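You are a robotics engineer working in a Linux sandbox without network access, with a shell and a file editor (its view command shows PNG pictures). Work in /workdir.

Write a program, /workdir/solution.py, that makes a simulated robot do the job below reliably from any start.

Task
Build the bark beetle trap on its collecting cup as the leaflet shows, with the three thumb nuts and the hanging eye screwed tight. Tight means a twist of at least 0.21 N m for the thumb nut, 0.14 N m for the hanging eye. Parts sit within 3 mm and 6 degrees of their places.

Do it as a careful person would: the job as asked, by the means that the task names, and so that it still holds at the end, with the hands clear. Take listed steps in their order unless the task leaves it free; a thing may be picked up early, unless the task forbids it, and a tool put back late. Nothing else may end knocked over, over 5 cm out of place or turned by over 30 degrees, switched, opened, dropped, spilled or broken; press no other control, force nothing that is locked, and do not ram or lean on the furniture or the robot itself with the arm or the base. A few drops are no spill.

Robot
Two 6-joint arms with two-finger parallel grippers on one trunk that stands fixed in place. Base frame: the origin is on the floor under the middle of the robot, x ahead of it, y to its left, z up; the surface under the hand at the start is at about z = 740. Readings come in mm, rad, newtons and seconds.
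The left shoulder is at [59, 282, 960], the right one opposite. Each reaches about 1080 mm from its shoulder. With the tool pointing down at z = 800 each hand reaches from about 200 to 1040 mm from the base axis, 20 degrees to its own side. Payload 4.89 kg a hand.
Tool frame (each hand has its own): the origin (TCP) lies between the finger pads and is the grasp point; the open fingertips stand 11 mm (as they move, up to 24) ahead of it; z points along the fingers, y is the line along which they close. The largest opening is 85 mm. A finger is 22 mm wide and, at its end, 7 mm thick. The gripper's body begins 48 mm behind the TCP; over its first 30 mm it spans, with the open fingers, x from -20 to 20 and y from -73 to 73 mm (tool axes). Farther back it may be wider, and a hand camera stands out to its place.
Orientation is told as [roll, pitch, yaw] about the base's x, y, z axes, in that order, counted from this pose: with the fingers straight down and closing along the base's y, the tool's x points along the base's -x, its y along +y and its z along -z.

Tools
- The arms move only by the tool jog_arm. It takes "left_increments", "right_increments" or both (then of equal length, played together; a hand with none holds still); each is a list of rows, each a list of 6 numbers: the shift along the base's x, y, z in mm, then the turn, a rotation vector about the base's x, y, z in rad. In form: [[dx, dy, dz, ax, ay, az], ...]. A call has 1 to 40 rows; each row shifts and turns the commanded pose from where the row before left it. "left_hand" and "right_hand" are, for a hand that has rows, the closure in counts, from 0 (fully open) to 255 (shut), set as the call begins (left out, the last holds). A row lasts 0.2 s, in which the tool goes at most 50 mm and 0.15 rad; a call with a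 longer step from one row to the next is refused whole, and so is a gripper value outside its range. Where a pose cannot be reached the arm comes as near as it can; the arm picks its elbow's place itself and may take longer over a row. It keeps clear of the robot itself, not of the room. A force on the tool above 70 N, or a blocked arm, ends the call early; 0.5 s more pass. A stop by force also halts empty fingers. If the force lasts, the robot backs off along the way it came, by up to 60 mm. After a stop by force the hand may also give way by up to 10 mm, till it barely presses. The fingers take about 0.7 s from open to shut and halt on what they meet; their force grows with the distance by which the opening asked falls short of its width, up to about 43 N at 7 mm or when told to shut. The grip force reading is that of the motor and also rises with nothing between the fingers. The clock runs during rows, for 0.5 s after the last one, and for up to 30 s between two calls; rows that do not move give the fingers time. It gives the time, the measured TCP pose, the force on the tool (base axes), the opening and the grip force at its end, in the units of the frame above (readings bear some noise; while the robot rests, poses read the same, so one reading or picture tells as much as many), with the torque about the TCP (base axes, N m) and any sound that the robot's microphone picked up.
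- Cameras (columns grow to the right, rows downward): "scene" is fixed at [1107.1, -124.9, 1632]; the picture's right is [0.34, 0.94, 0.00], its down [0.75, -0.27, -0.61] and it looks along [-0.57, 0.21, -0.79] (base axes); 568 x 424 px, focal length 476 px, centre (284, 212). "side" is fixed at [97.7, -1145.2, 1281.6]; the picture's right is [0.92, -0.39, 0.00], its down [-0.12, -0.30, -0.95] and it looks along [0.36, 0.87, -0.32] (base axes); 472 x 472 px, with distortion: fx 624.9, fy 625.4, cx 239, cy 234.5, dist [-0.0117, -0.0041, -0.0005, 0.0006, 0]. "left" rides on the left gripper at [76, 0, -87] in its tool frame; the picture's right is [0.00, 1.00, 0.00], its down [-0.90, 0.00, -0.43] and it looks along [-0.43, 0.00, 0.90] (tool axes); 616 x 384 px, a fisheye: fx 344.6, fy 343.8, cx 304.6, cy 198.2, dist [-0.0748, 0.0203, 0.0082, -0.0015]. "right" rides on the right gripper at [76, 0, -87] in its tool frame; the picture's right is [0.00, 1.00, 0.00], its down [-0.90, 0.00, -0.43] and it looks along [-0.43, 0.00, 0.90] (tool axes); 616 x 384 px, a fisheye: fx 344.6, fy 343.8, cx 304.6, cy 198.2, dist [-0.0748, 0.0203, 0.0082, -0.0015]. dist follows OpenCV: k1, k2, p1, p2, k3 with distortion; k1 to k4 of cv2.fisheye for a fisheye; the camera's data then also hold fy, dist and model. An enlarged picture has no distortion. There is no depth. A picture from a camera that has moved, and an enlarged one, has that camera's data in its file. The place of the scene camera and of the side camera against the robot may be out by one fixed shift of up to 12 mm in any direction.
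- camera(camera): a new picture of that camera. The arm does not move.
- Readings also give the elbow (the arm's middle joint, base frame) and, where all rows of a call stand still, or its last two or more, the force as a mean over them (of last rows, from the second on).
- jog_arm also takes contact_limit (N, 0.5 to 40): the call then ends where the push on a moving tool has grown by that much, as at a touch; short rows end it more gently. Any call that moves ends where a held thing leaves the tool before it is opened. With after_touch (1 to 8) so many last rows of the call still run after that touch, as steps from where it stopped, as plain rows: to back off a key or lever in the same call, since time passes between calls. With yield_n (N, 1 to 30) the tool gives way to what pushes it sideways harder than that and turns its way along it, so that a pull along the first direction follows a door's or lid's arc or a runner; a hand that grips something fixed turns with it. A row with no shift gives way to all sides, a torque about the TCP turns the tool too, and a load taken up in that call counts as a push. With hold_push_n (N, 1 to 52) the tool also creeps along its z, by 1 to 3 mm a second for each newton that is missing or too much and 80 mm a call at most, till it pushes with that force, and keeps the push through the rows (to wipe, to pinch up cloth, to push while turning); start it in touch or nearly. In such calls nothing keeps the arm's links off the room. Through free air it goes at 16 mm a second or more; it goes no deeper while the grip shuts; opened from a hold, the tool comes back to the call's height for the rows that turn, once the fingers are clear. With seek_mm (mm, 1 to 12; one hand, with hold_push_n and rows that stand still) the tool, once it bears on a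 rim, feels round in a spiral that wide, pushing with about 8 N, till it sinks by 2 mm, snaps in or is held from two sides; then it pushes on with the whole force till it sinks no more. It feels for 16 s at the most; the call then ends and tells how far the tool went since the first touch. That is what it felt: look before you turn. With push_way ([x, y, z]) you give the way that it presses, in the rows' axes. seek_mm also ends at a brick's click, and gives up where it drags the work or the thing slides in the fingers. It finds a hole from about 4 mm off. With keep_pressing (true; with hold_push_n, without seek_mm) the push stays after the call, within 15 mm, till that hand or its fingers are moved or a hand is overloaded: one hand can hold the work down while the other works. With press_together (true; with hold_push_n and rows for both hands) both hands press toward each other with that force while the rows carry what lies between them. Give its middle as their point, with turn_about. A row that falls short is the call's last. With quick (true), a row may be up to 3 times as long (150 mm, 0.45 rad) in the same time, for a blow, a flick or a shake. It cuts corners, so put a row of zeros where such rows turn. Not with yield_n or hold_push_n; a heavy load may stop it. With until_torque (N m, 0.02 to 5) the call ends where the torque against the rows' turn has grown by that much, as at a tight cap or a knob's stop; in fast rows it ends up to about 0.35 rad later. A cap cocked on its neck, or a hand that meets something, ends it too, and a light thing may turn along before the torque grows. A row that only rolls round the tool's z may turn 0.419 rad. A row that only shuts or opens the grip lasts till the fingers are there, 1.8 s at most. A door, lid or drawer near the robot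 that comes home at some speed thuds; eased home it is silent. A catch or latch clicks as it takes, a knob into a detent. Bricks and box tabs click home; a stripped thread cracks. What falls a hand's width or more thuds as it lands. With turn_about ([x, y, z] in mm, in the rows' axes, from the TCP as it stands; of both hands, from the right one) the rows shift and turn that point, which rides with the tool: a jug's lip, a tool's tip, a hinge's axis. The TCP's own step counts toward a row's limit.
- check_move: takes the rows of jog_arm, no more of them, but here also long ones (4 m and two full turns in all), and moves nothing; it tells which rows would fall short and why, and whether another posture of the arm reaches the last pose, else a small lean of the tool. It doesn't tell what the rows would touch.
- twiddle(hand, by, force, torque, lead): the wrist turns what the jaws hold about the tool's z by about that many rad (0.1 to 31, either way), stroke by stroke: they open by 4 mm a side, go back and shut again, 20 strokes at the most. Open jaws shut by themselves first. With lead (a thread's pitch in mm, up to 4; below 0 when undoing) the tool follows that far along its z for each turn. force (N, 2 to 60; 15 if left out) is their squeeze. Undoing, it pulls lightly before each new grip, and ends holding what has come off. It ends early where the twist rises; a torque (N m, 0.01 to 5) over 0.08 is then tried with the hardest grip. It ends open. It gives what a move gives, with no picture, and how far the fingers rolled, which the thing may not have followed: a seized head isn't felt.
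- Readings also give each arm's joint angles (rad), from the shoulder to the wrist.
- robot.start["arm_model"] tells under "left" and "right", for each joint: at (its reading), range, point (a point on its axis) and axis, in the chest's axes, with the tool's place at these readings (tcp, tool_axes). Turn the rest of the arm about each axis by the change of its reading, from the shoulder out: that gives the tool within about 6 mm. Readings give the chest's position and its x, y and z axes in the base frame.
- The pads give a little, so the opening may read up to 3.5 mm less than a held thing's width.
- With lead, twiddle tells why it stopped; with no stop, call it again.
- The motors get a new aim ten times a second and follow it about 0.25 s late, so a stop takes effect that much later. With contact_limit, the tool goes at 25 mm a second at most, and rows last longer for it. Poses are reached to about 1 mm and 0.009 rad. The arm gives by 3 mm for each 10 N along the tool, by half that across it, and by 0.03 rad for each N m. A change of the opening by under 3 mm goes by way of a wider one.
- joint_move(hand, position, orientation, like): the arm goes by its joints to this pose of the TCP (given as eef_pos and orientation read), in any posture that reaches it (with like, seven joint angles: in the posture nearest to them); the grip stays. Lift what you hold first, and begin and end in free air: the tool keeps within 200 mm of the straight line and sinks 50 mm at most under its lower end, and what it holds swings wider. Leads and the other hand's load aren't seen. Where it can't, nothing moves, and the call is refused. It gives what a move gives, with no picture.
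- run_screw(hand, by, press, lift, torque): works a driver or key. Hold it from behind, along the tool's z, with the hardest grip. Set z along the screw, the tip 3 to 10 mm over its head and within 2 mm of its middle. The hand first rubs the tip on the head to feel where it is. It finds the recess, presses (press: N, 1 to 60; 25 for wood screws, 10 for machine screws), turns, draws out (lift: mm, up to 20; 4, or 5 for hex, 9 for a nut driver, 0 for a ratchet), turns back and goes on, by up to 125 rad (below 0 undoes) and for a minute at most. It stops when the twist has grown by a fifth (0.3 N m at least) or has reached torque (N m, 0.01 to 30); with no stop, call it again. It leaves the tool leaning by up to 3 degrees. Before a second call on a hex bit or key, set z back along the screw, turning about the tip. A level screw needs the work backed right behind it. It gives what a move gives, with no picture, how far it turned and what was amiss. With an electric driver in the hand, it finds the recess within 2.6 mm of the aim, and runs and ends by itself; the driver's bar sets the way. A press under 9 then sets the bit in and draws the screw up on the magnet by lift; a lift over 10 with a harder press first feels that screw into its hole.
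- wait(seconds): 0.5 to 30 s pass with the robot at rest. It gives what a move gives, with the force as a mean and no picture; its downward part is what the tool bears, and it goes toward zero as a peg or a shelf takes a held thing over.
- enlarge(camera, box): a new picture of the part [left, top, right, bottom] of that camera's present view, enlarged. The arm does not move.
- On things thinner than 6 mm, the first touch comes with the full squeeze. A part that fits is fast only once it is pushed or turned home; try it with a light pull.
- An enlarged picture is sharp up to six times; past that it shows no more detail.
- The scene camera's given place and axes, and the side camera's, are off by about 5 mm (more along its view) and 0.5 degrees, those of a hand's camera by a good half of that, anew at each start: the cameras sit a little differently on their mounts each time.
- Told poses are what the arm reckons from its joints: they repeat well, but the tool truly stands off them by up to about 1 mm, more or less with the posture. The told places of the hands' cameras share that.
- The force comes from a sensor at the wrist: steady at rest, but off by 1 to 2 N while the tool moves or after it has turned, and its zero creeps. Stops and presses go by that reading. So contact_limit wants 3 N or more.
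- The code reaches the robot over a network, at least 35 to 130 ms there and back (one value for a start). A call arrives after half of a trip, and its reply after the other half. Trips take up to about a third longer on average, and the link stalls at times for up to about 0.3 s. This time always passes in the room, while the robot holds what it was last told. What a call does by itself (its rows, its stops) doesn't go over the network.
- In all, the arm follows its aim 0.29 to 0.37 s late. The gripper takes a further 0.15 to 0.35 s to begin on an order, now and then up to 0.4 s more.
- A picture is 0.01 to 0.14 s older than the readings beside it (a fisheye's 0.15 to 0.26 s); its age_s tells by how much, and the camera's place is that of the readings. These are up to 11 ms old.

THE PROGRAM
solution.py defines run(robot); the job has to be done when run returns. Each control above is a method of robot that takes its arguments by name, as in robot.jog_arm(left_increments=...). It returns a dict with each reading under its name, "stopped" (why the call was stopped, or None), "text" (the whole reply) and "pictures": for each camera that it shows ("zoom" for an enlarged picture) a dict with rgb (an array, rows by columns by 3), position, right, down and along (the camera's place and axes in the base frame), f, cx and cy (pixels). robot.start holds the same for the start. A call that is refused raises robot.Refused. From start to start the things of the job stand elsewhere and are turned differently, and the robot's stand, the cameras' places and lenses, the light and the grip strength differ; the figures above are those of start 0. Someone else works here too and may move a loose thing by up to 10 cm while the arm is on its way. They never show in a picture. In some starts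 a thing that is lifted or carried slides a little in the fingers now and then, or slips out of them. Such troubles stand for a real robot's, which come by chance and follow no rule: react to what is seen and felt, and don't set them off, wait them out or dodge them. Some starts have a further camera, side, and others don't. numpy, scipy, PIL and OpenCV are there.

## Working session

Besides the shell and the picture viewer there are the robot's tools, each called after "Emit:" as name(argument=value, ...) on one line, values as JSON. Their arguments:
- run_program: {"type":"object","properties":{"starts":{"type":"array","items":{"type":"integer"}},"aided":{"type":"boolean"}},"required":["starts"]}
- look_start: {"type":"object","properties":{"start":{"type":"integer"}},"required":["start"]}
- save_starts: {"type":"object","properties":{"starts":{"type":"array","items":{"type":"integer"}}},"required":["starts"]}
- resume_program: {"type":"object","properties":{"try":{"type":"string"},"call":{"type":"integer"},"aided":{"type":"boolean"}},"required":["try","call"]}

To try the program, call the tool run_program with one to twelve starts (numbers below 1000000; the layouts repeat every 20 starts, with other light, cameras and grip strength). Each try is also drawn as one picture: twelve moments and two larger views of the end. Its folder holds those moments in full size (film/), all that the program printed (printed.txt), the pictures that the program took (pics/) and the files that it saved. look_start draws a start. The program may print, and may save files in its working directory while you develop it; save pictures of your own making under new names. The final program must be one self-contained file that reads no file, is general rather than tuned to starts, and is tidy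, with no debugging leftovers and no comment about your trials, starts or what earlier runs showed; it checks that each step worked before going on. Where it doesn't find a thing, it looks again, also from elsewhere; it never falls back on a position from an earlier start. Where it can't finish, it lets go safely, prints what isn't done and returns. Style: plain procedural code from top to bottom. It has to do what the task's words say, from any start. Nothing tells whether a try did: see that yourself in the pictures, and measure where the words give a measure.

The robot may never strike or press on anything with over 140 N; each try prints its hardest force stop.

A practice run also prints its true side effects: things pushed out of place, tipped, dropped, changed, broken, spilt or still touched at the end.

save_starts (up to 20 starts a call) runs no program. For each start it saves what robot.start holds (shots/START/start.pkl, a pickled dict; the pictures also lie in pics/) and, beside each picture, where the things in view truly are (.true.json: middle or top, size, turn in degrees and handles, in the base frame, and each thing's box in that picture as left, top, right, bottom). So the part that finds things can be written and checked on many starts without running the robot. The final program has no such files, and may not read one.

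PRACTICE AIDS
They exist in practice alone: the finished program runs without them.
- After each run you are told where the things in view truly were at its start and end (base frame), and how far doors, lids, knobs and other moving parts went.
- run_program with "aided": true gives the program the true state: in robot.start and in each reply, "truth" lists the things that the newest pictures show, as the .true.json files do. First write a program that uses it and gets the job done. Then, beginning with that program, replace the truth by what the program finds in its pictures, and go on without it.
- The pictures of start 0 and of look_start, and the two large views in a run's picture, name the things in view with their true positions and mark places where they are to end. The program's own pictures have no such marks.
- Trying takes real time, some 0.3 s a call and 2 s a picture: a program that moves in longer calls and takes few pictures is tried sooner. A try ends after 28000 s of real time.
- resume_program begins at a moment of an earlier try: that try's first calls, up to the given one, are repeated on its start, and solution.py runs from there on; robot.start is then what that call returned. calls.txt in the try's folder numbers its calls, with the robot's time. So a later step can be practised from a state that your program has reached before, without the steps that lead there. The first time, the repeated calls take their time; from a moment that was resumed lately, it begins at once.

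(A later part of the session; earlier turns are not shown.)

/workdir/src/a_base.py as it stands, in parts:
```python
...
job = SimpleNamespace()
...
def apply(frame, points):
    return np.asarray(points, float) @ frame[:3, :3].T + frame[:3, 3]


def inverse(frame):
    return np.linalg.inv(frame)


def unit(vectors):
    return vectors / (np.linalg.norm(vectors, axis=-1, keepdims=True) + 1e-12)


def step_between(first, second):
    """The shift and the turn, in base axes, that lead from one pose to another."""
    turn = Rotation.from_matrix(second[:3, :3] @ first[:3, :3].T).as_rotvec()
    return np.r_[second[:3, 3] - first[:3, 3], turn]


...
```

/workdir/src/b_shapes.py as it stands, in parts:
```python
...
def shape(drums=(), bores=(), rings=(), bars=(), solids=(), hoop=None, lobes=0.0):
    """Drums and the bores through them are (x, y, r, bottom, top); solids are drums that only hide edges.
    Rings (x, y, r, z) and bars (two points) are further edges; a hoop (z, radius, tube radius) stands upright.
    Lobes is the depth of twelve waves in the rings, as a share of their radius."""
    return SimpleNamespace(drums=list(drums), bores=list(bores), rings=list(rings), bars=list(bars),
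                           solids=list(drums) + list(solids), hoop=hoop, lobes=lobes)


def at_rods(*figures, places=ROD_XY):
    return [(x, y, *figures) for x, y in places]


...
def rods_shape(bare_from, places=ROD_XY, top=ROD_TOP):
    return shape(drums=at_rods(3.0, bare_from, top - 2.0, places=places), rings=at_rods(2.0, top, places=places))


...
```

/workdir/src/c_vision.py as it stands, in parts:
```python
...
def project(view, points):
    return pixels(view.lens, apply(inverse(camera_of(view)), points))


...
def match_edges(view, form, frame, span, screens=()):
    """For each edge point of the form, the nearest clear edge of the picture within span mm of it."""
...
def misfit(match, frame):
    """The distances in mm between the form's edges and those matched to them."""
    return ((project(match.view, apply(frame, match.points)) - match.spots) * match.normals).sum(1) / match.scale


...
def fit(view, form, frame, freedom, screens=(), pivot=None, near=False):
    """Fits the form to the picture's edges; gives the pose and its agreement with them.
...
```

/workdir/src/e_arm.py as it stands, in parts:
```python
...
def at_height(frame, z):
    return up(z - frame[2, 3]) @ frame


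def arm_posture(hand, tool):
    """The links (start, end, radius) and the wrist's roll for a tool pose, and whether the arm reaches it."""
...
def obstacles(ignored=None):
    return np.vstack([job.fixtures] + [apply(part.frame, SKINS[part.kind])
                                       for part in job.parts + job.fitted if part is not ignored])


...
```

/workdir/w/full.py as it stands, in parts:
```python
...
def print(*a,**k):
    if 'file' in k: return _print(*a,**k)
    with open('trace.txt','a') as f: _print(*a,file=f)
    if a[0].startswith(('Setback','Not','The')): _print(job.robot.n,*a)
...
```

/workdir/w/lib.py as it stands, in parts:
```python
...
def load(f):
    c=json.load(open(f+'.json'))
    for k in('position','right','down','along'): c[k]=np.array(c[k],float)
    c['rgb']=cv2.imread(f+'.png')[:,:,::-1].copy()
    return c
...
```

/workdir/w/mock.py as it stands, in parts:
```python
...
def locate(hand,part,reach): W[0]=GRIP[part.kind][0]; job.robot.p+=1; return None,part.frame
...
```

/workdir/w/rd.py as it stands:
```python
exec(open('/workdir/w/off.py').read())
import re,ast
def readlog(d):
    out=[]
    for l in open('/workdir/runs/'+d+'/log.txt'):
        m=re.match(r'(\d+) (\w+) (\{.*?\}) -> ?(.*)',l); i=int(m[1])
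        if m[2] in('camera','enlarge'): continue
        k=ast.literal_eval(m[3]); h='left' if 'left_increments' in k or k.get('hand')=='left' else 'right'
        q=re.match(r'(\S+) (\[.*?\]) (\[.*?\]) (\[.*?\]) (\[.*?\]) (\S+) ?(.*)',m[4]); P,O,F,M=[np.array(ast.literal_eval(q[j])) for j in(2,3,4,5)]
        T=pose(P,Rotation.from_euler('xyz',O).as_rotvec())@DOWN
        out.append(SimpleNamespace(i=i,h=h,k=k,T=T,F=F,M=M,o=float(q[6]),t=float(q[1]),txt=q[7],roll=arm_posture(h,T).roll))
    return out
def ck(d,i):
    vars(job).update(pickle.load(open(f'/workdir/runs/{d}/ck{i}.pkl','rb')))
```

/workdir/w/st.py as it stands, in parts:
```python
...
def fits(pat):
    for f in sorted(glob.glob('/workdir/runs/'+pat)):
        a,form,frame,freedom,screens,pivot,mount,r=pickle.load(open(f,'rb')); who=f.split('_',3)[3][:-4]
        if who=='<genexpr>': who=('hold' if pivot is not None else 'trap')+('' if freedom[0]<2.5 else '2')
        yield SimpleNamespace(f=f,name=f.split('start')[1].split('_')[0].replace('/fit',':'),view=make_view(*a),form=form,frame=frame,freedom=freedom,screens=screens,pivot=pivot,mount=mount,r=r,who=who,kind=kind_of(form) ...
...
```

View /workdir/w/a.png

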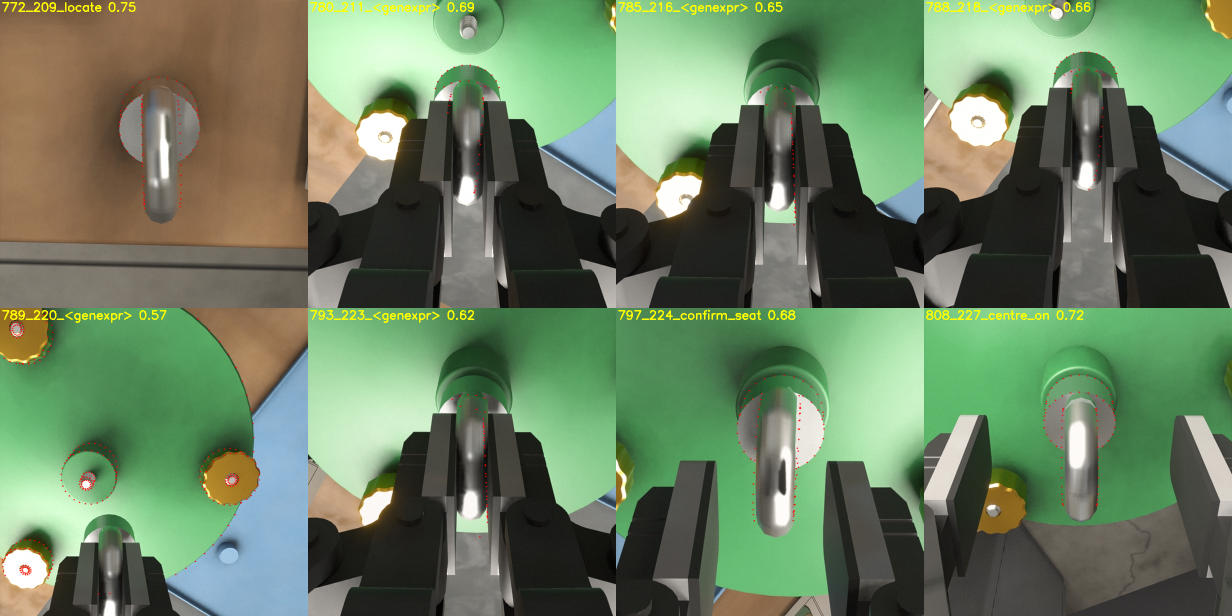

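```bash
cd /workdir && cat > w/t.py <<'E'
exec(open('/workdir/w/st.py').read())
# residual of each ring/drum by radius, outward positive
def resid(pat,kind,zpin=None,maxn=12,span=1.5):
    R=defaultdict(list); n=0
    for q in fits(pat):
        if q.kind!=kind or q.r[1]<.55: continue
        job.mount=q.mount; F=q.r[0]
        if zpin: F=fit(q.view,q.form,at_height(F,zpin),(1,1,.01,.02,.02,.02),near=True)[0]
        m=match_edges(q.view,q.form,F,span); e=-misfit(m,F)
        for x,y,r,z in q.form.rings+[(x,y,r,z) for x,y,r,*ends in q.form.drums+q.form.bores for z in ends]:
            on=(np.abs(np.hypot(*(m.points[:,:2]-(x,y)).T)-r)<.01)&(np.abs(m.points[:,2]-z)<.01)
            if on.sum():
                out=m.points[on].copy(); out[:,:2]+=unit(out[:,:2]-(x,y))
                g=((project(q.view,apply(F,out))-project(q.view,apply(F,m.points[on])))*m.normals[on]).sum(1)/m.scale
                R[round(r,1),z]+=list(e[on]/g)
        n+=1
        if n>=maxn: break
    print(kind,n,*[f'{k}:{len(v)} {np.percentile(v,[20,50,80])}' for k,v in R.items() if len(v)>40],sep='\n   ')
resid('022*/fit0[5-9][0-9]_01*locate.pkl','cup')
resid('022*/fit0[5-9]*locate.pkl','sieve',743.2)
resid('022*/fit3[5-6]*locate.pkl','roof',743.2)
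resid('022*/fit2[7-8]*locate.pkl','vial',739.2)
resid('022*/fit0[7-8]*locate.pkl','funnel',743.2)
for q in fits('022*/fit0[45]*locate.pkl'):
    if q.kind=='cup' and q.name[:2] in('40','45','56'):
        job.mount=q.mount
        print(q.name,[round((fit(q.view,f,q.r[0],(1,1,5,.005,.005,.02),near=True)[0]-q.r[0])[2,3],1) for f in (rods_shape(100),shape(drums=at_rods(7.5,60,90)),shape(rings=q.form.rings[:1]),shape(rings=q.form.rings[1:2]))],end='; ')
E
python3 w/t.py | sed 's/np.float64//g'
```

```text
cup
   3
   (52.0, 60.0):602 [-0.05  0.    0.05]
   (46.7, 60.0):421 [-0.14  0.01  0.11]
   (2.0, 256.0):217 [-0.14  0.01  0.14]
   (7.5, 90.0):575 [-0.18  0.07  0.3 ]
   (7.5, 4.0):217 [-0.14  0.16  0.42]
   (3.0, 90.0):209 [-0.33 -0.13  0.03]
   (3.0, 254.0):212 [-0.15  0.12  0.45]
sieve
   8
   (7.0, 4.0):288 [-0.74 -0.06  0.02]
   (7.0, 23.0):583 [-0.41 -0.12  0.16]
   (42.9, -0.5):502 [-0.53 -0.12  0.46]
   (42.9, 4.0):1496 [-0.05  0.01  0.1 ]
roof
   5
   (2.0, 44.0):199 [-0.41  0.09  0.46]
   (12.8, 15.5):215 [-0.01  0.45  0.72]
   (12.8, 33.7):509 [-0.47  0.03  0.15]
   (84.0, 4.0):1305 [-0.7  -0.14  0.01]
   (3.0, 34.0):132 [-0.3   0.1   0.17]
   (3.0, 42.5):245 [-1.05 -0.59  0.11]
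   (3.7, 1.0):315 [-0.13  0.11  0.65]
   (3.7, 4.7):810 [-0.32 -0.05  0.05]
vial
   5
   (10.0, 28.0):218 [0.04 0.08 0.17]
   (10.0, 0):218 [-0.04 -0.01  0.03]
   (10.0, 39.5):450 [-0.61 -0.    0.12]
funnel
   5
   (55.0, 39.0):285 [-0.33 -0.28 -0.2 ]
   (55.0, 56.0):880 [-0.16 -0.06  0.02]
   (10.5, 52.0):461 [-0.18 -0.08 -0.02]
   (10.5, 56.0):1155 [-0.05 -0.01  0.07]
   (53.2, 41.0):597 [-0.02  0.06  0.12]
   (53.2, 56.0):888 [-0.15 -0.05  0.01]
   (3.7, 53.2):334 [-0.16 -0.07  0.06]
   (3.7, 56.0):779 [-0.15 -0.02  0.05]
40:040 [(0.0), (0.2), (-0.3), (-0.0)]; 40:042 [(0.1), (-1.1), (-0.3), (0.0)]; 40:044 [(-0.0), (-0.0), (-0.1), (-0.3)]; 40:047 [(0.0), (0.4), (-0.3), (-0.6)]; 40:049 [(0.2), (-0.9), (-0.4), (-0.1)]; 40:051 [(0.5), (0.2), (-0.2), (-0.6)]; 45:040 [(0.4), (-0.2), (0.2), (0.1)]; 45:042 [(-0.1), (1.0), (0.0), (-0.2)]; 45:044 [(0.0), (-2.9), (-0.0), (-0.6)]; 45:047 [(0.1), (0.4), (-0.5), (-0.1)]; 45:049 [(0.1), (0.7), (-0.5), (0.1)]; 45:051 [(0.1), (-2.5), (-0.4), (0.2)]; 56:041 [(0.2), (1.6), (-0.2), (0.3)]; 56:043 [(0.3), (-0.8), (-0.1), (-0.1)]; 56:045 [(0.0), (1.2), (-0.1), (-0.7)]; 56:048 [(0.4), (0.8), (-0.2), (-0.1)]; 56:050 [(0.1), (0.8), (-0.2), (0.1)]; 56:052 [(0.2), (2.1), (-0.1), (0.2)]; 
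```

```bash
cd /workdir && cat > w/t.py <<'E'
exec(open('/workdir/w/st.py').read())
for q in fits(sys.argv[1]+'*/fit*genexpr*.pkl'):
    if q.who=='hold': a=q.r[1]
    if q.who=='hold2' and not(q.name[:2]=='42'):
        s=step_between(np.eye(4),inverse(q.pivot)@q.r[0]@inverse(q.frame)@q.pivot)*(1,1,1,1e3,1e3,1e3)
        if np.abs(s[:3]).max()>1.1 or np.abs(s[3:5]).max()>25: print(q.name,q.kind,f'{a:.2f} {q.r[1]:.2f}',s.round(1))
E
python3 w/t.py 022 | sed 's/  */ /g'; python3 w/l.py 022_start44 140 166 | cut -c1-150
```

```text
40:122 short 0.92 0.65 [ -8.7 -0. 0.9 -9.2 -430.3 -7.4]
40:240 funnel 0.69 0.69 [ -0. 0.5 0.5 9.8 33.4 -58.5]
40:280 vial 0.83 0.83 [-0.5 -0.1 1.1 1.4 -1.7 -1.2]
40:780 eye 0.64 0.69 [ 0.1 -0.9 2.5 -46. -22.7 63. ]
40:785 eye 0.82 0.65 [ -3.6 0.1 -3.5 30.9 -69.3 -101.6]
40:788 eye 0.72 0.66 [ -0.4 -0.5 8.2 5.8 105.5 102.5]
40:793 eye 0.67 0.62 [ -2.8 0.1 -3. 19.6 -104.9 -29.5]
41:062 sieve 0.64 0.65 [-1.4 -0.4 1.5 -4.7 7.1 -1.6]
41:085 funnel 0.79 0.79 [ -3.5 -0.1 0.1 -1.2 -2.6 -119.9]
41:125 short 0.95 0.94 [ 0.2 0. -2.2 3.1 7.4 0.1]
41:164 funnel 0.79 0.79 [ 0.4 -0.6 -0. -12.9 58.6 83.4]
41:284 vial 0.86 0.87 [-0.3 0. 1.1 -7.2 -1. -2.4]
44:140 sieve 0.79 0.79 [-0.1 0.1 3.2 -0.7 -0.8 0.7]
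44:226 short 0.81 0.79 [-0.9 0.1 2. 7.7 4.8 -6.3]
44:245 funnel 0.77 0.77 [ 0.3 1.1 -0.7 15.8 64.1 -78.7]
45:062 sieve 0.67 0.69 [ 0.7 -0.5 -1.3 -2.7 18.5 0.2]
49:176 funnel 0.76 0.76 [ -0.3 1. 0.2 14.5 45.9 -74. ]
49:260 funnel 0.66 0.66 [ 1.7 0. 2.2 3.3 -3.7 18. ]
57:062 sieve 0.62 0.60 [ 0.7 -0.5 -1.5 -15.9 62. -0.3]
57:223 short 0.86 0.86 [ -0.6 0.2 1. -0.1 41.1 -36.5]
57:250 funnel 0.78 0.78 [ 0.1 0.7 0.3 3. 29.2 -65.8]
57:290 vial 0.86 0.87 [-0.9 -0.1 1.4 -1.6 -0.1 -0.1]
140 pic g .79 [-.06 .07 3.14 -.68 -.53 .21] | g .79 [-.07 .06 3.15 -.69 -.8 .73]
141 pic g .79 [ .58 .26 -.22 .44 -1.09 -.42] | g .79 [ .58 .27 -.22 .45 -1.09 -.42] | measure_trap .69 [-.01 .01 .01 . -. .01]
142 L 2x[-1 1 -1|-0.00]  > 785.4 56.9 1042.4 | -.01 .01 -.40 F 0 0 0 M .00 -.11 .04 o 13.6  
143 L 12x[-0 -0 -203|-0.00]  > 784.7 57.1 839.2 | -.01 .01 -.40 F 0 0 -0 M -.04 -.05 .06 o 13.6  
144 L 10x[-0 -1 -13|-0.00]  co4.0 > 785.1 56.5 826.8 | -.01 .01 -.40 F -0 0 -1 M .00 -.01 .00 o 13.6  
145 L 9x[-0 -0 -26|-0.00]  co5.0 > 784.6 56.2 800.5 | -.01 .01 -.40 F 0 0 -1 M -.03 .01 .00 o 13.6  
146 L 1x[0 0 0|0.00] o26 > 784.6 56.2 800.6 | -.01 .01 -.40 F 0 0 -0 M -.09 -.01 -.01 o 26.0  
147 L 12x[0 0 285|0.00]  > 784.3 56.0 1084.7 | -.01 .01 -.40 F 0 0 -0 M .00 .04 -.02 o 26.0  
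148 pic confirm_seat .87 [ .17 -.85 .63 -11.29 -23.97 -. ] | ## Fitted: drain sieve. | ## install funnel call 148 real 613
149 L 10x[50 266 0|0.39] o85 > 835.1 322.2 1084.6 | -.01 .00 -.01 F -0 -1 -0 M .08 .00 -.03 o 85.2  
150 L 10x[0 0 -227|-0.00]  > 835.4 322.2 857.8 | -.01 .00 -.01 F 0 -0 0 M -.01 .05 -.04 o 85.2  
151 pic locate .84 [ .76 -.39 -1.02 -1.92 -1.7 14.48]
152 L 2x[-1 0 0|0.02] o16 > 834.6 322.7 858.2 | -.01 .00 .01 F 0 -0 -0 M .02 .06 -.03 o 16.0  
153 L 2x[-2 0 -26|-0.00]  > 833.1 323.0 831.6 | -.01 .00 .01 F 0 -0 0 M .01 .06 -.04 o 16.0  
154 L 8x[0 -0 -19|-0.00]  co5.0 > 833.2 322.9 811.9 | -.01 .00 .01 F -1 0 0 M -.02 -.06 .02 o 16.0  
155 L 1x[0 0 0|0.00] o0 > 833.2 322.9 811.9 | -.01 .00 .01 F -0 0 0 M -.02 -.01 .02 o 5.2  
156 L 11x[0 0 272|0.00]  > 832.1 322.8 1083.6 | -.01 .00 .01 F 0 0 -1 M -.07 .02 -.01 o 5.2  
157 L 16x[-82 -201 0|1.23]  > 750.8 121.4 1084.0 | -.01 .00 1.23 F -0 0 -1 M -.01 .08 -.07 o 5.2  
158 L 2x[0 0 -6|-0.00]  > 750.6 121.3 1078.2 | -.01 .00 1.24 F -0 -0 -1 M .01 .11 -.05 o 5.2  
159 pic g .76 [-.26 .65 .23 6.06 -.72 16.65] | g .76 [-.27 .64 .27 6.34 -.77 16.78]
160 pic g .76 [-.16 -.32 .22 -.1 -.38 1.31] | g .76 [-.16 -.32 .22 -.1 -.38 1.31] | measure_trap .70 [-.09 -.01 .06 . -.01 .44]
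161 L 3x[-17 -47 -3|0.02]  > 733.5 73.7 1074.5 | -.01 .00 1.25 F -1 -0 -1 M .03 .04 -.06 o 5.2  
162 L 6x[-0 0 -57|0.00]  > 733.2 74.4 1017.8 | -.01 .00 1.25 F -0 -0 -1 M .05 .12 -.02 o 5.2  
163 L 10x[0 -1 -14|-0.00]  co4.0 > 733.7 73.6 1004.2 | -.01 .00 1.25 F 0 -0 -1 M .04 .03 -.02 o 5.2  
164 pic g .73 [-.02 . .09 1.11 -.04 -.23] | g .73 [-.02 . .1 1.14 -.05 -.21]
165 L 35x[0 0 -155|-0.00]  co5.0 > 733.5 74.0 847.9 | -.01 .00 1.25 F -0 0 -0 M .00 -.03 -.01 o 5.2  
166 L 1x[0 0 0|0.00] o16 > 733.6 73.8 846.7 | -.01 .00 1.25 F -0 0 0 M -.02 -.01 .00 o 16.0  
```

```bash
cd /workdir && grep -o "heard: [a-z ,]*" runs/022*/log.txt | sort | uniq -c | cut -c1-90; grep -c "out of reach" runs/022*/log.txt | paste -s; grep "out of reach" runs/022*/log.txt | grep -v "joint 6" | cut -c1-60,200-420 | head -5; cat > w/t.py <<'E'
exec(open('/workdir/w/rd.py').read())
R=[[],[],[]]
for d in sorted(glob.glob('runs/'+sys.argv[1]+'*')):
    d=d[5:]; cks=sorted((pickle.load(open(f,'rb'))['calls'],f.split('ck')[-1][:-4]) for f in glob.glob(f'runs/{d}/ck*.pkl')); cur=None
    for r in readlog(d):
        c=[k for n,k in cks if n<r.i]
        if not c or r.T[2,3]>900: continue
        if c[-1]!=cur: cur=c[-1]; ck(d,cur); P=obstacles(); P=P[P[:,2]>850]
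        for j,(a,b,rad) in enumerate(arm_posture(r.h,r.T).links):
            sh=np.clip((P-a)@(b-a)/((b-a)**2).sum(),0,1); R[j].append((round(float(np.linalg.norm(P-a-np.outer(sh,b-a),axis=1).min())),d[-2:]+':'+str(r.i),'X'*('leant' in r.txt)))
for r in R: print(*[f'{a}@{b}{c}' for a,b,c in sorted(r)[:36:3]])
E
python3 w/t.py 022
```

```text
      1 runs/022_start41/log.txt:heard: thud
      1 runs/022_start44/log.txt:heard: thud stopped in row 
      2 runs/022_start45/log.txt:heard: thud
runs/022_start40/log.txt:0	runs/022_start41/log.txt:0	runs/022_start42/log.txt:0	runs/022_start44/log.txt:0	runs/022_start45/log.txt:0	runs/022_start49/log.txt:24	runs/022_start56/log.txt:0	runs/022_start57/log.txt:24
44@41:377 54@40:67 54@45:98 55@57:100 55@57:68 56@49:80 56@57:630 56@57:649 56@57:669 56@57:682 57@41:67 57@57:610
47@41:377 56@45:97 58@40:68 58@57:629 58@57:642 58@57:716X 59@57:610 59@57:670 59@57:689 60@57:621 60@57:709 61@57:68
58@57:716X 68@57:615X 68@57:675X 87@49:390 88@57:613 89@57:713 103@44:146 107@56:68 109@44:120 114@42:130 115@42:116 118@42:109
```

```bash
cd /workdir; wc -l src/*; cat src/a_base.py src/b_shapes.py
```

```text
   98 src/a_base.py
  123 src/b_shapes.py
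  208 src/c_vision.py
  236 src/d_survey.py
  253 src/e_arm.py
  137 src/f_plan.py
  309 src/g_handle.py
  152 src/h_screw.py
 1516 total
"""Builds the bark beetle trap on its collecting cup, in the order of the leaflet.

Lengths are in mm and angles in rad. A pose is a 4 x 4 matrix. A part's own frame has its origin
in the middle of its underside and its z along its axis.
"""
from types import SimpleNamespace

import cv2
import numpy as np
from numpy.lib.stride_tricks import sliding_window_view
from scipy.optimize import least_squares
from scipy.spatial import KDTree
from scipy.spatial.transform import Rotation

HANDS = ("left", "right")
SIDE = {"left": 1.0, "right": -1.0}
TABLE = 740.0
TRAY_FLOOR = 4.0
THIRD = 2 * np.pi / 3
ROD_CIRCLE = 70.0
ROD_XY = [(ROD_CIRCLE * np.cos(i * THIRD), ROD_CIRCLE * np.sin(i * THIRD)) for i in range(3)]
ROD_TOP = 256.0
SLEEVE_TOP = 90.0
LUG_BOTTOM = 52.0
PLATE = 4.0
STUD_TOP = 44.0
BOSS_TOP = 34.0
HEIGHT = {"cup": 60.0, "sieve": 24.0, "funnel": 56.0, "short": 40.0, "long": 50.0, "holder": 22.0,
          "vial": 40.0, "roof": STUD_TOP, "nut": 16.0, "eye": 46.0}
RADIUS = {"cup": 84.0, "sieve": 44.0, "funnel": 81.0, "short": 8.0, "long": 8.0, "holder": 81.0,
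          "vial": 10.0, "roof": 84.0, "nut": 14.0, "eye": 17.5}
NAME = {"cup": "collecting cup", "sieve": "drain sieve", "funnel": "funnel", "short": "short spacer",
        "long": "long spacer", "holder": "lure holder", "vial": "lure vial", "roof": "roof", "nut": "thumb nut",
        "eye": "hanging eye"}
# Of the threaded parts: how far they screw down, and the twist (N m) that counts as tight.
THREAD = {"nut": 6.0, "eye": 3.0}
TIGHT = {"nut": 0.21, "eye": 0.14}

job = SimpleNamespace()


class Setback(Exception):
    """Something did not go as it should; the step may be tried again."""


class GiveUp(Exception):
    """A step has failed too often."""


# ---------------------------------------------------------------- geometry

def pose(position=(0, 0, 0), turn=(0, 0, 0)):
    result = np.eye(4)
    result[:3, :3] = Rotation.from_rotvec(turn).as_matrix()
    result[:3, 3] = position
    return result


def yawed(angle):
    return pose(turn=(0, 0, angle))


def up(height):
    return pose((0, 0, height))


def apply(frame, points):
    return np.asarray(points, float) @ frame[:3, :3].T + frame[:3, 3]


def inverse(frame):
    return np.linalg.inv(frame)


def unit(vectors):
    return vectors / (np.linalg.norm(vectors, axis=-1, keepdims=True) + 1e-12)


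def step_between(first, second):
    """The shift and the turn, in base axes, that lead from one pose to another."""
    turn = Rotation.from_matrix(second[:3, :3] @ first[:3, :3].T).as_rotvec()
    return np.r_[second[:3, 3] - first[:3, 3], turn]


def stepped(frame, step):
    result = pose(turn=step[3:]) @ frame
    result[:3, 3] = frame[:3, 3] + step[:3]
    return result


def apart(first, second):
    return float(np.linalg.norm(first[:2, 3] - second[:2, 3]))


def lean_of(frame):
    return float(np.arccos(np.clip(frame[2, 2], -1, 1)))


# ---------------------------------------------------------------- the shapes of the parts

def shape(drums=(), bores=(), rings=(), bars=(), solids=(), hoop=None, lobes=0.0):
    """Drums and the bores through them are (x, y, r, bottom, top); solids are drums that only hide edges.
    Rings (x, y, r, z) and bars (two points) are further edges; a hoop (z, radius, tube radius) stands upright.
    Lobes is the depth of twelve waves in the rings, as a share of their radius."""
    return SimpleNamespace(drums=list(drums), bores=list(bores), rings=list(rings), bars=list(bars),
                           solids=list(drums) + list(solids), hoop=hoop, lobes=lobes)


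def at_rods(*figures, places=ROD_XY):
    return [(x, y, *figures) for x, y in places]


def spokes(inner, outer, half_width, z):
    return [apply(yawed(i * THIRD), [(inner, y, z), (outer, y, z)])
            for i in range(3) for y in (-half_width, half_width)]


def rods_shape(bare_from, places=ROD_XY, top=ROD_TOP):
    return shape(drums=at_rods(3.0, bare_from, top - 2.0, places=places), rings=at_rods(2.0, top, places=places))


def spacer_shape(length):
    return shape(drums=[(0, 0, 8.0, 0, length)], rings=[(0, 0, 4.4, 0), (0, 0, 4.4, length)])


SHAPES = {
    "cup": shape(drums=at_rods(7.5, 4.0, SLEEVE_TOP) + rods_shape(SLEEVE_TOP).drums, solids=[(0, 0, 51.0, 0, 60.0)],
                 rings=[(0, 0, 52.0, 60.0), (0, 0, 46.7, 60.0)] + rods_shape(SLEEVE_TOP).rings),
    "sieve": shape(drums=[(0, 0, 7.0, 4.0, 23.0), (0, 0, 42.9, -0.5, 4.0)]),
    "funnel": shape(drums=[(0, 0, 55.0, 39.0, 56.0)] + at_rods(10.5, LUG_BOTTOM, 56.0),
                    bores=[(0, 0, 53.2, 41.0, 56.0)] + at_rods(3.7, 53.2, 56.0),
                    solids=[(0, 0, 52.0, 37.0, 40.0), (0, 0, 34.0, 24.0, 37.0), (0, 0, 15.5, 0, 24.0)]),
    "holder": shape(drums=[(0, 0, 15.0, 0, 22.0)] + at_rods(10.5, 0, PLATE), bores=at_rods(3.7, 1.2, PLATE),
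                    bars=spokes(18, 60, 6.0, PLATE), rings=[(0, 0, 11.85, 22.0)]),
    "roof": shape(drums=[(0, 0, 12.8, 15.5, BOSS_TOP - 0.3), (0, 0, 84.0, 1, PLATE), (0, 0, 3.0, BOSS_TOP, STUD_TOP - 1.5)],
                  bores=at_rods(3.7, 1.0, 4.7), rings=[(0, 0, 2.0, STUD_TOP)]),
    "short": spacer_shape(40.0),
    "long": spacer_shape(50.0),
    "vial": shape(drums=[(0, 0, 10.0, 0, 39.5)], rings=[(0, 0, 10.0, 28.0)]),
    "nut": shape(drums=[(0, 0, 13.4, 4.0, 15.0)], rings=[(0, 0, 3.1, 16.0)]),
    "eye": shape(drums=[(0, 0, 11.0, 0, 12.0)], hoop=(29.0, 13.0, 4.5)),
}
CLOSE_SHAPES = dict(SHAPES, nut=shape(rings=[(0, 0, 3.2, 16.0), (0, 0, 12.6, 16.0), (0, 0, 13.45, 15.0), (0, 0, 13.45, 4.0)],
                                      solids=[(0, 0, 12.8, 4.0, 15.0)], lobes=0.04))


def trap_shape():
    """The cup with all that has been fitted to it."""
    whole = shape()
    for kind, (dx, dy, dz) in [("cup", (0, 0, 0))] + [(part.kind, part.seat[:3, 3]) for part in job.fitted]:
        whole.bars += [bar + (dx, dy, dz) for bar in SHAPES[kind].bars]
        for name in ("drums", "bores", "rings", "solids"):
            getattr(whole, name).extend((x + dx, y + dy, radius, *(z + dz for z in levels))
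                                        for x, y, radius, *levels in getattr(SHAPES[kind], name))
    return whole


def hidden_by(form, points, eye):
    """Which points the form's solids hide from the eye; all in the form's frame."""
    hidden = np.zeros(len(points), bool)
    rays = eye - points + 1e-9
    for x, y, radius, bottom, top in form.solids:
        start = points[:, :2] - (x, y)
        a = (rays[:, :2] ** 2).sum(1)
        b = (start * rays[:, :2]).sum(1)
        root = np.sqrt(np.maximum(b * b - a * ((start ** 2).sum(1) - (radius - 0.05) ** 2), 0))
        caps = np.sort((np.array([[bottom + 0.05], [top - 0.05]]) - points[:, 2]) / rays[:, 2], axis=0)
        enters = np.maximum(np.maximum((-b - root) / a, caps[0]), 0)
        leaves = np.minimum(np.minimum((-b + root) / a, caps[1]), 1)
        blocked = enters < leaves
        for bore in form.bores:
            if bottom <= bore[3] < top and np.hypot(bore[0] - x, bore[1] - y) + bore[2] < radius:
                ends = points[:, :2] + np.array([enters, leaves])[..., None] * rays[:, :2]
                blocked &= np.linalg.norm(ends - bore[:2], axis=2).max(0) > bore[2] + 0.01
        hidden |= blocked
    if form.hoop:
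        offsets = hoop_line(form.hoop, 24)[0][None] - points[:, None]
        along = np.maximum((offsets * unit(rays)[:, None]).sum(2), 0)
        gaps = np.linalg.norm(offsets - along[..., None] * unit(rays)[:, None], axis=2)
        hidden |= gaps.min(1) < form.hoop[2] - 0.2
    return hidden


def hoop_line(hoop, count):
    angles = np.linspace(0, 2 * np.pi, count, endpoint=False)
    cos, sin = np.cos(angles), np.sin(angles)
    return np.c_[hoop[1] * cos, 0 * cos, hoop[0] + hoop[1] * sin], np.c_[-sin, 0 * cos, cos]


def outline(form, eye, spacing):
    """Points on the edges that the eye sees, with their directions; all in the form's frame."""
    points, directions = [], []
    rings = form.rings + [(x, y, radius, z) for x, y, radius, *ends in form.drums + form.bores for z in ends]
    bars = list(form.bars)
    for x, y, radius, bottom, top in form.drums:
        distance = np.hypot(eye[0] - x, eye[1] - y)
        if distance > 1.5 * radius:
            for sign in (-1, 1):
                angle = np.arctan2(eye[1] - y, eye[0] - x) + sign * np.arccos(radius / distance)
                foot = (x + radius * np.cos(angle), y + radius * np.sin(angle))
                bars.append(np.array([(*foot, bottom), (*foot, top)]))
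    for x, y, radius, z in rings:
        angles = np.linspace(0, 2 * np.pi, max(14, int(20 * np.sqrt(radius) / spacing)), endpoint=False)
        cos, sin = np.cos(angles), np.sin(angles)
        radii, slope = radius * (1 + form.lobes * np.cos(12 * angles)), -12 * form.lobes * np.sin(12 * angles)
        points.append(np.c_[x + radii * cos, y + radii * sin, z + 0 * cos])
        directions.append(unit(np.c_[slope * cos - sin, slope * sin + cos, 0 * cos]))
    for start, end in bars:
        count = int(np.linalg.norm(np.cross(end - start, unit(eye - end))) / spacing) + 1
        points.append(start + np.outer((np.arange(count) + 0.5) / count, end - start))
        directions.append(np.tile(unit(end - start), (count, 1)))
    if form.hoop:
        middles, tangents = hoop_line(form.hoop, int(2 * np.pi * form.hoop[1] / spacing))
        for sign in (-1, 1):
            points.append(middles + sign * form.hoop[2] * unit(np.cross(tangents, eye - middles)))
            directions.append(tangents)
    points, directions = np.vstack(points), np.vstack(directions)
    seen = ~hidden_by(form, points, eye)
    return points[seen], directions[seen]
```

```bash
cd /workdir; cat src/c_vision.py
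```

```text
# ---------------------------------------------------------------- measuring in pictures

def fingertip(opening):
    """How far the fingertips stand ahead of the TCP."""
    return np.sqrt(57.0 ** 2 - (opening / 2 - 5.0) ** 2) - 32.0


def make_view(picture, hand, tool, opening):
    return SimpleNamespace(lens=picture, rgb=picture["rgb"], hand=hand, tool=tool, opening=opening, fields={})


def camera_of(view):
    return view.tool @ job.mount[view.hand]


def pixels(lens, points):
    """Where points, given in the camera's frame, fall in its picture."""
    x, y, z = np.atleast_2d(points).T
    if lens.get("model") == "fisheye":
        radius = np.hypot(x, y) + 1e-9
        angle = np.arctan2(radius, z)
        scale = angle * np.polyval([*lens["dist"][::-1], 1.0], np.minimum(angle, 1.3) ** 2) / radius
    else:
        scale = 1 / np.maximum(z, 1.0)
    return np.c_[lens["cx"] + lens["f"] * x * scale, lens["cy"] + lens.get("fy", lens["f"]) * y * scale] - 0.5


def project(view, points):
    return pixels(view.lens, apply(inverse(camera_of(view)), points))


def in_sight(view, points):
    """Which points lie inside the picture and are not behind a finger."""
    spots = project(view, points)
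    seen = np.all((spots > 3) & (spots < np.array(view.rgb.shape[1::-1]) - 4), axis=1)
    to_tool = inverse(view.tool)
    start = apply(to_tool, points)
    rays = apply(to_tool, camera_of(view)[:3, 3]) - start + 1e-9
    half, tip = view.opening / 2, fingertip(view.opening)
    for sign in (-1, 1):
        for box in ([(-12, sign * (half + 0.3), tip - 38), (12, sign * (half + 13), tip + 1)],
                    [(-20, sign * half, -90), (20, sign * (half + 40), tip - 38)]):
            cuts = np.sort((np.array(box)[:, None] - start) / rays, axis=0)
            seen &= np.maximum(cuts[0].max(1), 0) > cuts[1].min(1)
    return seen


def edges_in_view(view, form, frame, spacing, screens=()):
    """The visible edge points (in the form's frame), their pixels and their normals in the picture."""
    eye = camera_of(view)[:3, 3]
    points, directions = outline(form, apply(inverse(frame), eye), spacing)
    placed = apply(frame, points)
    seen = in_sight(view, placed)
    for other, other_frame in screens:
        seen &= ~hidden_by(other, apply(inverse(other_frame), placed), apply(inverse(other_frame), eye))
    spots = project(view, placed)
    along = unit(project(view, apply(frame, points + 0.1 * directions)) - spots)
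    return points[seen], spots[seen], np.c_[-along[:, 1], along[:, 0]][seen]


def pixels_per_mm(view, point):
    camera = camera_of(view)
    spots = project(view, [point, point + camera[:3, 0], point + camera[:3, 1]])
    return float(np.linalg.norm(spots[1:] - spots[0], axis=1).mean())


def gradients(rgb, blur):
    smooth = cv2.GaussianBlur(rgb.astype(np.float32), (0, 0), blur)
    return cv2.Sobel(smooth, cv2.CV_32F, 1, 0) / 8, cv2.Sobel(smooth, cv2.CV_32F, 0, 1) / 8


def direction_field(rgb):
    """The edge normal at each pixel as cosine and sine of twice its angle; short where the edge is faint."""
    gx, gy = gradients(rgb, 0.7)
    xx, yy, xy = (gx * gx).sum(2), (gy * gy).sum(2), (gx * gy).sum(2)
    faint = 10 + 0.3 * cv2.blur(rgb.max(2).astype(np.float32), (5, 5))
    return np.dstack([xx - yy, 2 * xy]) / (xx + yy + faint)[..., None]


def shrunk_field(view, shrink):
    if shrink not in view.fields:
        small = cv2.resize(view.rgb, None, fx=1 / shrink, fy=1 / shrink, interpolation=cv2.INTER_AREA)
        view.fields[shrink] = direction_field(small)
    return view.fields[shrink]


def doubled(normals):
    """Edge normals in the form of the direction field, weighted to give a mean."""
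    return np.c_[normals[:, 0] ** 2 - normals[:, 1] ** 2, 2 * normals[:, 0] * normals[:, 1]] / len(normals)


def edge_response(field, offsets, normals):
    """At each pixel, how well the field agrees with edges at these offsets from it."""
    size = int(np.abs(offsets).max()) + 2
    kernel = np.zeros((2 * size + 1, 2 * size + 1, 2), np.float32)
    cols, rows = (np.rint(offsets).astype(int) + size).T
    np.add.at(kernel, (rows, cols), doubled(normals))
    return sum(cv2.filter2D(field[..., i], -1, kernel[..., i], borderType=cv2.BORDER_CONSTANT) for i in (0, 1))


def search(view, form, guesses, reach):
    """Slides each guessed pose level by up to reach; gives the best score and its pose."""
    best = (0.0, guesses[0])
    for guess in guesses:
        points, spots, normals = edges_in_view(view, form, guess, 2.0)
        if len(points) < 10:
            continue
        middle = apply(guess, points.mean(0))
        scale = pixels_per_mm(view, middle)
        shrink = max(1, int(round(0.6 * scale)))
        span = int(1.2 * reach * scale / shrink) + 1
        field = cv2.copyMakeBorder(shrunk_field(view, shrink), span, span + 1, span, span + 1, cv2.BORDER_CONSTANT)
        cols, rows = ((spots + 0.5) / shrink).astype(int).T
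        patches = sliding_window_view(field, (2 * span + 1, 2 * span + 1, 2))[rows, cols, 0]
        response = (patches.reshape(len(points), -1, 2) @ np.float32(doubled(normals))[..., None]).sum((0, 2))
        slopes = (project(view, middle + np.eye(3)[:2]) - project(view, middle)) / shrink
        shifts = (np.indices(patches.shape[1:3])[::-1].reshape(2, -1).T - span) @ inverse(slopes)
        peak = np.argmax(response - 2 * (np.linalg.norm(shifts, axis=1) > reach))
        if response[peak] > best[0]:
            best = (float(response[peak]), pose((*shifts[peak], 0)) @ guess)
    return best


def match_edges(view, form, frame, span, screens=()):
    """For each edge point of the form, the nearest clear edge of the picture within span mm of it."""
    points, spots, normals = edges_in_view(view, form, frame, 0.7, screens)
    if len(points) == 0:
        return SimpleNamespace(view=view, points=points, spots=spots, normals=normals, scale=1.0, expected=1)
    scale = pixels_per_mm(view, apply(frame, points.mean(0)))
    if "gradients" not in view.fields:
        view.fields["gradients"] = gradients(view.rgb, 1.0)
    width = max(2.5, span * scale)
    offsets = np.arange(-np.ceil(width) - 0.5, np.ceil(width) + 0.6, 0.5)
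    samples = (spots[:, None] + offsets[:, None] * normals[:, None]).astype(np.float32)
    gx, gy = (cv2.remap(g, samples, None, cv2.INTER_CUBIC) for g in view.fields["gradients"])
    nx, ny = normals[:, 0, None, None], normals[:, 1, None, None]
    across = np.linalg.norm(gx * nx + gy * ny, axis=2)
    along = np.linalg.norm(gy * nx - gx * ny, axis=2)
    before, here, after = across[:, :-2], across[:, 1:-1], across[:, 2:]
    is_edge = (here >= before) & (here > after) & (here > 2.0) & (here > 1.5 * along[:, 1:-1])
    merit = is_edge * here / (here + 8.0) * np.exp(-(offsets[1:-1] / width) ** 2)
    pick = (np.arange(len(points)), merit.argmax(1))
    fine = 0.25 * (before - after)[pick] / np.minimum((before + after - 2 * here)[pick], -1e-6)
    spots = spots + (offsets[1:-1][pick[1]] + fine)[:, None] * normals
    found = merit[pick] > 0
    return SimpleNamespace(view=view, points=points[found], spots=spots[found], normals=normals[found],
                           scale=scale, expected=len(points))


def misfit(match, frame):
    """The distances in mm between the form's edges and those matched to them."""
    return ((project(match.view, apply(frame, match.points)) - match.spots) * match.normals).sum(1) / match.scale


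def weighed(matches, frame, span):
    """All misfits, scaled to count as a few dozen independent ones; those far out count little."""
    errors = np.concatenate([misfit(match, frame) for match in matches])
    return errors / np.hypot(span / 4, errors / 2) * 5 / np.sqrt(len(errors) + 25)


def agreement(matches, frame):
    """The share of the form's edges that the pictures show where they should be."""
    close = sum((np.abs(misfit(match, frame)) < max(0.3, 0.8 / match.scale)).sum() for match in matches)
    return close / max(30, sum(match.expected for match in matches))


def explore(view, form, frame, freedom, pivot, screens):
    """Tries many poses within the freedom on ever finer pictures; gives the best one in units of the freedom."""
    points, spots, normals = edges_in_view(view, form, frame, 2.0, screens)
    if len(points) < 10:
        return np.zeros(6)
    scale = pixels_per_mm(view, apply(frame, points.mean(0)))
    local = apply(inverse(pivot) @ frame, points)

    def spots_at(trials):
        steps = trials * freedom
        placed = local @ Rotation.from_rotvec(-steps[:, 3:]).as_matrix() + steps[:, None, :3]
        return project(view, apply(pivot, placed.reshape(-1, 3))).reshape(len(trials), -1, 2)

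    slopes = ((spots_at(0.1 * np.eye(6)) - spots) * normals).sum(2) / (0.1 * scale)
    random = np.random.default_rng(0)
    trials = 1.5 * random.normal(size=(1500, 6))
    for grain in (1.6, 1.2, 0.9, 0.7, 0.5, 0.4, 0.3):
        shrink = max(1, int(round(scale * grain)))
        cells = np.float32((spots_at(trials) + 0.5) / shrink - 0.5)
        scores = (cv2.remap(shrunk_field(view, shrink), cells, None, cv2.INTER_LINEAR) * doubled(normals)).sum((1, 2))
        best = trials[np.argsort(0.004 * (trials ** 2).sum(1) - scores)[:30]]
        spread = inverse(slopes @ slopes.T / len(points) / (0.35 * grain) ** 2 + 4 * np.eye(6))
        trials = np.vstack([best, np.repeat(best, 20, axis=0) + random.multivariate_normal(np.zeros(6), spread, 600)])
    return best[0]


def fit(view, form, frame, freedom, screens=(), pivot=None, near=False):
    """Fits the form to the picture's edges; gives the pose and its agreement with them.
    Freedom is how far it is likely to have shifted along and turned about the pivot's axes."""
    pivot = pose(frame[:3, 3]) if pivot is None else pivot
    local = inverse(pivot) @ frame

    def moved(values):
        return pivot @ pose(*np.split(values * freedom, 2)) @ local

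    values = np.zeros(6) if near else explore(view, form, frame, freedom, pivot, screens)
    for span in (0.8, 0.5, 0.35):
        matches = [match_edges(view, form, moved(values), span, screens)]
        values = least_squares(lambda v: np.r_[weighed(matches, moved(v), span), v], values, method="lm").x
    return moved(values), agreement(matches, moved(values))
```

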